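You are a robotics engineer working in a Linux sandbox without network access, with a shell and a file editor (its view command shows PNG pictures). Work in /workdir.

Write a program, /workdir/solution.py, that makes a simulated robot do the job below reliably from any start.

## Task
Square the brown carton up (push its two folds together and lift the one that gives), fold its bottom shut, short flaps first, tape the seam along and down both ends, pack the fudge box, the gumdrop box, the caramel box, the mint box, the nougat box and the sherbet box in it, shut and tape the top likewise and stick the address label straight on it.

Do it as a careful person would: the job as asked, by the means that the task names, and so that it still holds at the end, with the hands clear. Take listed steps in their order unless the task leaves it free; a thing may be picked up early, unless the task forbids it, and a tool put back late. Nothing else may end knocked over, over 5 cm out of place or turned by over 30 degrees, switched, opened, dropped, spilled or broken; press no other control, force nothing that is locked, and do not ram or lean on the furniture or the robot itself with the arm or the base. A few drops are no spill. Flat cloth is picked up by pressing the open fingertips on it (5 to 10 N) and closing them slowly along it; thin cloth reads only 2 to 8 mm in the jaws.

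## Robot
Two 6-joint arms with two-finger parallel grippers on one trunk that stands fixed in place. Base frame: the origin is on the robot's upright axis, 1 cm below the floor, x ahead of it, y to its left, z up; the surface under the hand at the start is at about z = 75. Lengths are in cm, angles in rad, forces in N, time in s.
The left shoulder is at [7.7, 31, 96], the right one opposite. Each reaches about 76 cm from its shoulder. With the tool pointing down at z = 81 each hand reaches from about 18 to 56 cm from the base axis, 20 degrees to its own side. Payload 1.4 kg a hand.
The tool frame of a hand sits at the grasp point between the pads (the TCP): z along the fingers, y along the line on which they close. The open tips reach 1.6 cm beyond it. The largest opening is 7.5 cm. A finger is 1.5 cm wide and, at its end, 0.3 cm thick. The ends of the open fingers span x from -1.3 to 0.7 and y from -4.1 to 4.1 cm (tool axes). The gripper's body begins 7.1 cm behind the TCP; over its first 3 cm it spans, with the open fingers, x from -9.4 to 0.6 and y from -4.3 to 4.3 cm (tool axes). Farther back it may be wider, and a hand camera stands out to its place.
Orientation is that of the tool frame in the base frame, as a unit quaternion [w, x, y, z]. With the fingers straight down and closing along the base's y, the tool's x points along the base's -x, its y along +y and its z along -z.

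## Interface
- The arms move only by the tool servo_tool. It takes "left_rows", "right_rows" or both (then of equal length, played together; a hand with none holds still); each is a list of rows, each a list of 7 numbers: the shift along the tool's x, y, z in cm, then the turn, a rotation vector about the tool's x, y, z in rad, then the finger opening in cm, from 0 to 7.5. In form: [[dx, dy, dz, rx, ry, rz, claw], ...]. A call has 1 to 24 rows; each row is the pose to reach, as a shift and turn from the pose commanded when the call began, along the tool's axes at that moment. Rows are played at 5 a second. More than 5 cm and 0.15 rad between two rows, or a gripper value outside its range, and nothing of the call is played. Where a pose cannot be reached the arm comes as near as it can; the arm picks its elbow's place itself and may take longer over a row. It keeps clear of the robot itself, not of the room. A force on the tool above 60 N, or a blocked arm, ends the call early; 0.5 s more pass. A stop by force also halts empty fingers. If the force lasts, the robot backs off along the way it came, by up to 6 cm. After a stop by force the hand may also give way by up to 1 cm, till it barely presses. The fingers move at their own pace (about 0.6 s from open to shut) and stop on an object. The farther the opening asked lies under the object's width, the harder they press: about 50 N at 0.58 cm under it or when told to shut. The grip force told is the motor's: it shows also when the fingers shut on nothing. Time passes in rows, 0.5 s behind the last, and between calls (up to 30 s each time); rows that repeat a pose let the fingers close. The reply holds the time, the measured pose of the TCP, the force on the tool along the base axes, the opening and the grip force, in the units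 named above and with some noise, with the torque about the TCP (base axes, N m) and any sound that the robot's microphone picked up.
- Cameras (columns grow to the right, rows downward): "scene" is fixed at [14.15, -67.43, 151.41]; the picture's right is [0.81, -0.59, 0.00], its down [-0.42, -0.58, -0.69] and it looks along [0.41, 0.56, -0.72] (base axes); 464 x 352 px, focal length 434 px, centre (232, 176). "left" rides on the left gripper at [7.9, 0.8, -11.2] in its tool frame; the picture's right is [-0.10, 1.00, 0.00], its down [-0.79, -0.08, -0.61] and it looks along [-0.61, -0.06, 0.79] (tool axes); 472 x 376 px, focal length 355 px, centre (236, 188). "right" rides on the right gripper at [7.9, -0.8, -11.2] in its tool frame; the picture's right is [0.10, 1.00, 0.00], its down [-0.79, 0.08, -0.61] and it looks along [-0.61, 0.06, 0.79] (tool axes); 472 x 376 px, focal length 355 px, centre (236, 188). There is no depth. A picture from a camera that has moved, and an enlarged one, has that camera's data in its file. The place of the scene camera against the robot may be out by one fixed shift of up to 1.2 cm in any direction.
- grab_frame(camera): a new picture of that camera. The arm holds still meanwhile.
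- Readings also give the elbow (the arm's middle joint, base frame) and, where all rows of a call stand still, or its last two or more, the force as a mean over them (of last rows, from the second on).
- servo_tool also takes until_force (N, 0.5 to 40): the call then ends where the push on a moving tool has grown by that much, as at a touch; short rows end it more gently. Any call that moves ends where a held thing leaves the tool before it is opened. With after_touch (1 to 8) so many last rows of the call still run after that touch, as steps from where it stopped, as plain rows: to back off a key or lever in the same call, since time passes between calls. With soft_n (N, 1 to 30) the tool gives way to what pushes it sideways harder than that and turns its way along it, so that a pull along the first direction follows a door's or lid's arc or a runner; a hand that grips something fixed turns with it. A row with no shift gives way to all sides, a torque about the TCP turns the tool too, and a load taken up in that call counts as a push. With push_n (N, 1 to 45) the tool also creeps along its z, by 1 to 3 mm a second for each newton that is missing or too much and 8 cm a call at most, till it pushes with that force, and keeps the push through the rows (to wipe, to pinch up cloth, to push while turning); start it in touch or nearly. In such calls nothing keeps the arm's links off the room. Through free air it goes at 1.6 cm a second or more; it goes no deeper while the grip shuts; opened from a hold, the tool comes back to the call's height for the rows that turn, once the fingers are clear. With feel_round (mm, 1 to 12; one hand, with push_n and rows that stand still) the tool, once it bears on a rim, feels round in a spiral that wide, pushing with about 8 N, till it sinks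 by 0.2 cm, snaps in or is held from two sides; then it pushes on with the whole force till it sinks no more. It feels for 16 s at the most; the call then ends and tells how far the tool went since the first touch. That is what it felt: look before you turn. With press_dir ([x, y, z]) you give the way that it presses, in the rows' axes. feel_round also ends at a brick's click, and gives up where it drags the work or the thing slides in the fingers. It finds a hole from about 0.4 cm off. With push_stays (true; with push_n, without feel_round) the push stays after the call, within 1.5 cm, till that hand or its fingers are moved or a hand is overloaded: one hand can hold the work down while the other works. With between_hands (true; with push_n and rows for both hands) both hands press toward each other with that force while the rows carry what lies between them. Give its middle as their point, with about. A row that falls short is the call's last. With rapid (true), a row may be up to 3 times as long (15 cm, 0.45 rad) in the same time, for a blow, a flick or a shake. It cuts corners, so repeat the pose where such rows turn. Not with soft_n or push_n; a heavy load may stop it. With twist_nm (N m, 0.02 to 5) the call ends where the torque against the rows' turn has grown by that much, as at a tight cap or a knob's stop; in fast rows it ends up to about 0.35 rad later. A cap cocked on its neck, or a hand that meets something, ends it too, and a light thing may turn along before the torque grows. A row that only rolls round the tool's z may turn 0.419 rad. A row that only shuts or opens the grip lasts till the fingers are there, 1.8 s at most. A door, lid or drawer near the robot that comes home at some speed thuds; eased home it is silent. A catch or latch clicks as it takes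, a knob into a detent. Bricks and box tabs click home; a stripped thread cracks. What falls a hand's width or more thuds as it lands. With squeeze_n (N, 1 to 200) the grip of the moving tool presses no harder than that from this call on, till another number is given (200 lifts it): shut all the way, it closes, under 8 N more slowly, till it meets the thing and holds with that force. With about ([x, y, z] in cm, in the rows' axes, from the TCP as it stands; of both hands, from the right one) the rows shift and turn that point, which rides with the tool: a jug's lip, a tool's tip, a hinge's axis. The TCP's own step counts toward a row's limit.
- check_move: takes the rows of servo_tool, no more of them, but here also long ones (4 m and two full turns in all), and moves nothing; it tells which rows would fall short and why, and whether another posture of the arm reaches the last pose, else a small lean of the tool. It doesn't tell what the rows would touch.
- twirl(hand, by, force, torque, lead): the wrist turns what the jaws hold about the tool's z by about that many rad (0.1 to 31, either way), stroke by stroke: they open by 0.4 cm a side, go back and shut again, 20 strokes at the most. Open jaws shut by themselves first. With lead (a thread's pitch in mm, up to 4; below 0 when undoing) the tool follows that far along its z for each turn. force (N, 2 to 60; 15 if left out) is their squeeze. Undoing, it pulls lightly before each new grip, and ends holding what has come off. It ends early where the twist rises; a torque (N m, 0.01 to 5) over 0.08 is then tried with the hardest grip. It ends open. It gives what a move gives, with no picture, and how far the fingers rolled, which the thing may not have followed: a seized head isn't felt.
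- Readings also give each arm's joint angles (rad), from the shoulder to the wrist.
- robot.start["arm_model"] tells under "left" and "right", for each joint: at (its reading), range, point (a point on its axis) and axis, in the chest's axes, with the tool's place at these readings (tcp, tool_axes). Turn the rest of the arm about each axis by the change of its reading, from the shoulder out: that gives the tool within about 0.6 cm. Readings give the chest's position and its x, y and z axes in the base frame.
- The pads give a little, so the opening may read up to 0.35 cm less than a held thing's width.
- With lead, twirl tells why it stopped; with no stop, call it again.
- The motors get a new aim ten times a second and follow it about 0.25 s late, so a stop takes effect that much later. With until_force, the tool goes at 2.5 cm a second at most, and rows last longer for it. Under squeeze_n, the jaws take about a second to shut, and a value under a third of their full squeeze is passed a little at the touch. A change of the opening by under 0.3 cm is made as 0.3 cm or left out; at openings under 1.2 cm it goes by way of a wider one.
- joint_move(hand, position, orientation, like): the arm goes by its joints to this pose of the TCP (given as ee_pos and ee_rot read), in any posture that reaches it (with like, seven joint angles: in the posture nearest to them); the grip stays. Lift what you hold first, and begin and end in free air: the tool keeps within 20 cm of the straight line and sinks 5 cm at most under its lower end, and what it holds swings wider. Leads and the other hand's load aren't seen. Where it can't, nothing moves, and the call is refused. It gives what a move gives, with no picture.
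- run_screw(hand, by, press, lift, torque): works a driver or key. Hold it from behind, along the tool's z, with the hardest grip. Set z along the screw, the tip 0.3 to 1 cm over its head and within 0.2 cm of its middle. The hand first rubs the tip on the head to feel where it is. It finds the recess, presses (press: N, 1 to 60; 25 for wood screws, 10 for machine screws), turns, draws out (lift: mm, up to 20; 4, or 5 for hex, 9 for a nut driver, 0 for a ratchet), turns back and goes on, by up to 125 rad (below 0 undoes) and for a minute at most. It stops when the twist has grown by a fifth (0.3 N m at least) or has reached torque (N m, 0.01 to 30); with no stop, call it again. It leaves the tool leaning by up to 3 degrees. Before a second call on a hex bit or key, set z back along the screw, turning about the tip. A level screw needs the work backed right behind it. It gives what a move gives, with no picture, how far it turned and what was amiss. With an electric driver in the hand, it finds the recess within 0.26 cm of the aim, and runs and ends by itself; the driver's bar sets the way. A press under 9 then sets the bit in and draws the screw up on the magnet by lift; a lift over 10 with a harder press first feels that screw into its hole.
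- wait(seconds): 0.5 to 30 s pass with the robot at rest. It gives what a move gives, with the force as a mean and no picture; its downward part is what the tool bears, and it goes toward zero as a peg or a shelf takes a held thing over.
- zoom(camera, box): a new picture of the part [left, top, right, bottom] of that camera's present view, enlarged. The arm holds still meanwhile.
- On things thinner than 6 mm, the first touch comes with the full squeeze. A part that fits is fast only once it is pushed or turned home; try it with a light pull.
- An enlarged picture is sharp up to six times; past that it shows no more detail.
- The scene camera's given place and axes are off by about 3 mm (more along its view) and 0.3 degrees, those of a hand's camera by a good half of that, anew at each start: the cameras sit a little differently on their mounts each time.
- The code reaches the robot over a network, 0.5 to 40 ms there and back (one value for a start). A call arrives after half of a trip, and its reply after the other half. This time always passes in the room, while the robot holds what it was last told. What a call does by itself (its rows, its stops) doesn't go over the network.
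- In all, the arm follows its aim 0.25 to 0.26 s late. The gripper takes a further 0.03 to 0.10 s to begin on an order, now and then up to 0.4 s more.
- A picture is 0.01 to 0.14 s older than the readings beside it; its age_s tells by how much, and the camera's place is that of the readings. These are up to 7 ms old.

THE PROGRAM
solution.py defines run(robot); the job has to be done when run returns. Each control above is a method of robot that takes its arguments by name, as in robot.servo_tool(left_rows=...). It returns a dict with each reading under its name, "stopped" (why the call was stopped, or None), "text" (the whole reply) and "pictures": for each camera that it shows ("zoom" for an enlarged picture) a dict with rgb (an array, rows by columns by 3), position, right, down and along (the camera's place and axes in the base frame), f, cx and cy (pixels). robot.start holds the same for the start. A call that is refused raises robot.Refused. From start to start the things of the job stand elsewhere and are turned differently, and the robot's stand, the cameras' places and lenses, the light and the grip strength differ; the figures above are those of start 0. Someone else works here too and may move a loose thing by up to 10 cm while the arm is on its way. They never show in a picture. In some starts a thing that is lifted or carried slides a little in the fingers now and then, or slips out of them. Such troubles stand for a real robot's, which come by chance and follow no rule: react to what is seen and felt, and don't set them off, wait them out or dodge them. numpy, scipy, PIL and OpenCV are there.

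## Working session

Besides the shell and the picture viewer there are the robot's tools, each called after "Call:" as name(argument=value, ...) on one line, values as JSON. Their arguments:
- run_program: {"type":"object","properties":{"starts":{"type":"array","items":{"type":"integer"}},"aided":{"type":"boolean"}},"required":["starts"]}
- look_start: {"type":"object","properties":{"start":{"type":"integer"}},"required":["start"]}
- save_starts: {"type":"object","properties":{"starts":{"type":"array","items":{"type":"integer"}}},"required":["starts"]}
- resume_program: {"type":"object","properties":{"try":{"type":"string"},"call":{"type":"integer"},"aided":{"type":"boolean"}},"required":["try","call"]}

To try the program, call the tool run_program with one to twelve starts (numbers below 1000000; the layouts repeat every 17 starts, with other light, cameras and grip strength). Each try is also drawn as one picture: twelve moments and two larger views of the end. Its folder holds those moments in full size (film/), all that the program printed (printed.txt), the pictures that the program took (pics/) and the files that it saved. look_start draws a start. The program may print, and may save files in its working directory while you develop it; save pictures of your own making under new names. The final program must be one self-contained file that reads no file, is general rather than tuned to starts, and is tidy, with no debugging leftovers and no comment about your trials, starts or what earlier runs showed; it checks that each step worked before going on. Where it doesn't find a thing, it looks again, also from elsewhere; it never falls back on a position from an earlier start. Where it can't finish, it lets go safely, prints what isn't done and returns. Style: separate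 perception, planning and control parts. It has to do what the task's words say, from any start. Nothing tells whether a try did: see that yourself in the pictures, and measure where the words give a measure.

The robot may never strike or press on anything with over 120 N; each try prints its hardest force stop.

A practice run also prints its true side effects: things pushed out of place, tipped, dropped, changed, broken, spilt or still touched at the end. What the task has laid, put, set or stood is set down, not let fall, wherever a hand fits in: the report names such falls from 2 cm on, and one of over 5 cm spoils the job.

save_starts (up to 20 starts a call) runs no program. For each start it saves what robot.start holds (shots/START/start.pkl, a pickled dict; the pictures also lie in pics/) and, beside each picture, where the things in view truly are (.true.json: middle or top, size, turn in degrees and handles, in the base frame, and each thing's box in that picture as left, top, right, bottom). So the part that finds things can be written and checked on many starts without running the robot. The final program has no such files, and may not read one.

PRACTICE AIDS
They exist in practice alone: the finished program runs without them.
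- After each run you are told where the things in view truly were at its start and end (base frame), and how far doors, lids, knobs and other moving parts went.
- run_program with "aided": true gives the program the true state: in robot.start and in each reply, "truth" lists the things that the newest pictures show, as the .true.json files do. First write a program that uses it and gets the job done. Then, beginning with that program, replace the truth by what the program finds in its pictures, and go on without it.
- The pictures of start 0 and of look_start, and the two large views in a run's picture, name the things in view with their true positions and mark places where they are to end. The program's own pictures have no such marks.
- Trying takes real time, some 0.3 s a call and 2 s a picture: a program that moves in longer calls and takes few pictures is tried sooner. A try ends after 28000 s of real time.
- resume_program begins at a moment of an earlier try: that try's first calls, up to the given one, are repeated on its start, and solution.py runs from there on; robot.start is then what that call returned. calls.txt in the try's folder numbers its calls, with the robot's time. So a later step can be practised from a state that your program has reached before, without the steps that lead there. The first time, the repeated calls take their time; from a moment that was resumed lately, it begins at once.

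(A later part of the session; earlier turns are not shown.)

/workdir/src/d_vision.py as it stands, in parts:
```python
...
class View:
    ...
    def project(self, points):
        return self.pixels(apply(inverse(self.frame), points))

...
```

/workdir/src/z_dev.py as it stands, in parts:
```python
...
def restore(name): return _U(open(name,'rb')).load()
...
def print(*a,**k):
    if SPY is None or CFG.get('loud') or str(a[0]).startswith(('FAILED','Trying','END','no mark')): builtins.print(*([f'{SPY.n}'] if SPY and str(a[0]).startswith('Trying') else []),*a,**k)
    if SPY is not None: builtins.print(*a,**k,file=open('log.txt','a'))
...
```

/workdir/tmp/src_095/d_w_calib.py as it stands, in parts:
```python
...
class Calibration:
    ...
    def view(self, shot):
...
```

View /workdir/tmp/m.png

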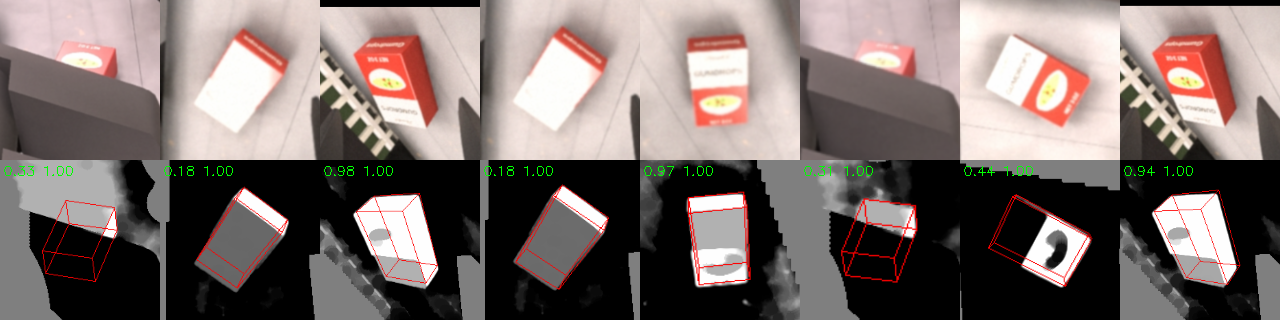

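```bash
cd /workdir && export PYTHONPATH=$PYTHONPATH:. OMP_NUM_THREADS=1 OPENBLAS_NUM_THREADS=1 && sed -n '/def view/,/^$/p' src/d_w_calib.py; sed -n '1,137p' src/b_arm.py | sed -n '/^OPEN/,/^class Arm/p;/def balls/,/^$/p'; python3 - <<'E'
from S import *
T=[]
for f in ('runs/100_start109/look0221.pkl','runs/100_start112/look0230.pkl'):
  d=restore(f)
  for sh in [s for s in d['shots'] if s.camera=='scene'][-1:]+([s for s in d['shots'] if s.camera!='scene'][:2] if '112' in f else []):
    v=d['cal'].view(sh); im=np.clip(np.exp(v.level)-4,0,255).astype(np.uint8)[...,::-1].copy(); cv2.drawContours(im,cv2.findContours(v.hidden.astype(np.uint8),1,1)[0],-1,(0,0,255)); cv2.circle(im,v.project(d['before'].boxes[d['a'][0]].place).astype(int).tolist(),4,(0,255,0),-1); T.append(cv2.resize(im,(330,250)))
cv2.imwrite('tmp/m.png',np.hstack(T)); print(d['before'].boxes['nougat'],d['truth']['nougat box']['centre'])
E
```

```text
    def view(self, shot):
        view = View(shot.picture, self.camera(shot))
        unlearnt = np.median(view.tint, (0, 1)), view.brown, view.table_light
        view.grey, view.brown, view.table_light = self.colours.get(shot.camera, unlearnt)
        view.tint -= view.grey
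        coarse = view.lattice(4)
        mask = beyond_outline(apply(inverse(view.frame), PEDESTAL.faces()), view.rays(coarse.reshape(-1, 2))) < 0.015
        mask = cv2.resize(mask.reshape(coarse.shape[:2]).astype(np.uint8), view.size.tolist())
        if shot.camera in HANDS:
            mask[int(0.8 * view.size[1]):] = 1
            for side in (-1, 1):
                finger = (FINGER_OUTLINE + [0, shot.gaps[shot.camera] / 2, 0]) * [1, side, 1]
                pixels = view.pixels(apply(inverse(hand_camera(shot.camera)), finger))
                cv2.fillConvexPoly(mask, cv2.convexHull(pixels.astype(np.int32)), 1)
            mask = cv2.dilate(mask, np.ones((11, 11)))
        view.hidden = mask > 0
        for hand in HANDS:
            middles, radii = self.arm(hand).balls(shot.joints[hand], shot.gaps[hand], shot.loads[hand])
            count = len(radii) - (len(HAND_BALLS) + 2 * len(FINGER_BALLS)) * (hand == shot.camera)
            foot = place_of(self.arm(hand).base) + np.outer([-5, 0, 5], UP)
            view.hide(np.vstack([foot, middles[:count]]), np.r_[[4.5] * 3, radii[:count]] + 1.2)
        return view

OPEN = 7.5
GENTLE = 3          # a squeeze that carries a box of sweets and leaves no dent
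ASIDE = {hand: np.array([-1.1 * SIDE[hand], -0.4, 1.8, 1.1, 0, 0]) for hand in HANDS}
REST = {hand: np.array([-2.05 * SIDE[hand], -0.5, 1.95, 1.1, 0, 0]) for hand in HANDS}
PEDESTAL = Block(shift(2, 0, 85), np.array([15.3, 50, 4]))
TRUNK = Block(shift(-5.5, 0, 135), np.array([4, 4, 45]))

# Balls (x, y, z, radius) in the tool frame that cover the hand and one shut finger.
HAND_BALLS = np.array([[-4.4, 0, -14.5, 3.3], [-4.4, 0, -11.5, 3.3], [-7, 2.6, -8.8, 2.6],
                       [-7, -2.6, -8.8, 2.6], [-1.8, 2.6, -8.8, 2.6], [-1.8, -2.6, -8.8, 2.6],
                       *([out, 0, -12.2, 1.4] for out in (0.5, 2, 3.5, 5, 6.5)), [8.3, 0, -11.7, 2.2]])
FINGER_BALLS = np.array([[-4.5, 1, -5.3, 2], [-1.7, 1, -4, 2], [-1, 0.8, -2, 1.5],
                         [-0.5, 0.5, -0.3, 1], [-0.3, 0.3, 1, 0.7]])
LINK_RADIUS = 3.8


def joint_margin(joints):
    return np.minimum(joints - JOINT_RANGE[0], JOINT_RANGE[1] - joints).min(-1)


def fingertip_at(point, attitude):
    """Tool pose that has the fingertip at the point."""
    return pose(point, attitude[..., :3, :3]) @ pose(-FINGERTIP)


def tip_grip(attitude, way):
    """Above 0 if a fingertip that presses this way touches with its rubber end."""
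    edge, side, end = np.moveaxis(unit(way) @ attitude[..., :3, :3], -1, 0)
    return np.where(end > 0, 1 - np.hypot(edge / np.where(edge > 0, 0.64, 0.45), side / 0.9), -1)


def tip_glide(attitude, way):
    """Above 0 if it touches with its smooth outside, or its smooth edge on the camera's side."""
    edge, side, end = np.moveaxis(unit(way) @ attitude[..., :3, :3], -1, 0)
    return np.minimum(np.maximum(edge - 0.78, np.abs(side) - 0.92), end - 0.22)


def tip_lead(attitude, way):
    """Above 0 if it does not trail so much that the finger's flank would ride up on the thing."""
    return attitude[..., :3, 2] @ unit(way) + 0.15


def hand_camera(hand):
    """The camera's pose in the tool frame."""
    along, right = unit([-0.61, 0.06 * SIDE[hand], 0.79]), unit([0.1 * SIDE[hand], 1, 0])
    right = unit(right - along * (along @ right))
    return pose([7.9, -0.8 * SIDE[hand], -11.2], np.c_[right, np.cross(along, right), along])


class Arm:
    def balls(self, joints, gap, load=None):
        """Middles and radii of balls that cover the load, arm and hand; the fingertips come last."""
        tool, (shoulder, elbow, wrist, root, motor) = self.chain(joints)
        parts = np.linspace(0.2, 1, 5)
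        links = np.stack([shoulder + part * (elbow - shoulder) for part in parts[1:]]
                         + [elbow + part * (wrist - elbow) for part in parts] + [root, motor], -2)
        finger = FINGER_BALLS + [0, gap / 2, 0, 0]
        fingers = np.stack([finger, finger * [1, -1, 1, 1]], 1).reshape(-1, 4)
        local = np.vstack(([] if load is None else [load]) + [HAND_BALLS, fingers])
        return (np.concatenate([links, apply(tool, local[:, :3])], -2),
                np.r_[np.full(links.shape[-2] - 2, LINK_RADIUS), 3.4, 3.4, local[:, 3]])

Box(x=np.float64(53.32914189378661), y=np.float64(9.952795273569897), table=np.float64(75.53551556870624), yaw=np.float64(-85.0756485533184), scale=np.float64(1.056771939452636), shape=(np.float64(8.0), np.float64(4.45), np.float64(2.8))) [53.4, 9.3, 76.4]
```

View /workdir/tmp/m.png

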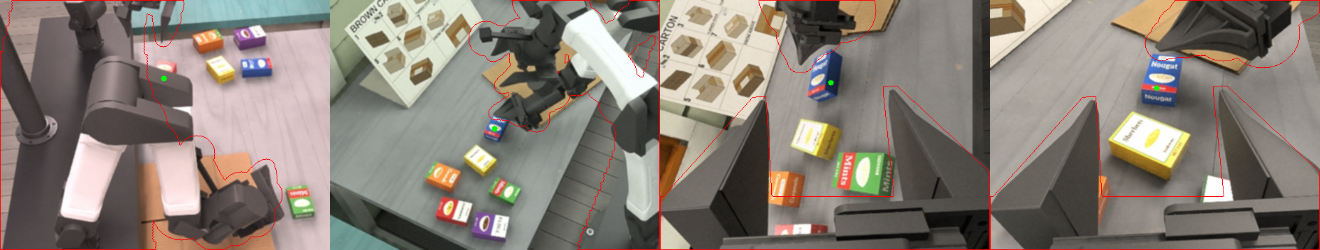

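```bash
cd /workdir && ls && wc -l src/*.py && cat dev.json
```

```text
S.py
__pycache__
build
dev.json
dm
dry.py
dry2.py
dryr.py
dv.py
ed.py
exp
fake.py
lg
lk.py
mk
mont.py
pics
runs
shots
show
solution.py
src
start0
tmp
   163 src/a_geometry.py
   138 src/b_arm.py
   232 src/c_things.py
   231 src/d_vision.py
   100 src/d_w_calib.py
   223 src/e_find.py
   174 src/f_planning.py
   474 src/g_plans.py
   200 src/h_control.py
   229 src/i_eyes.py
   869 src/j_job.py
   165 src/z_dev.py
  3198 total
{}
```

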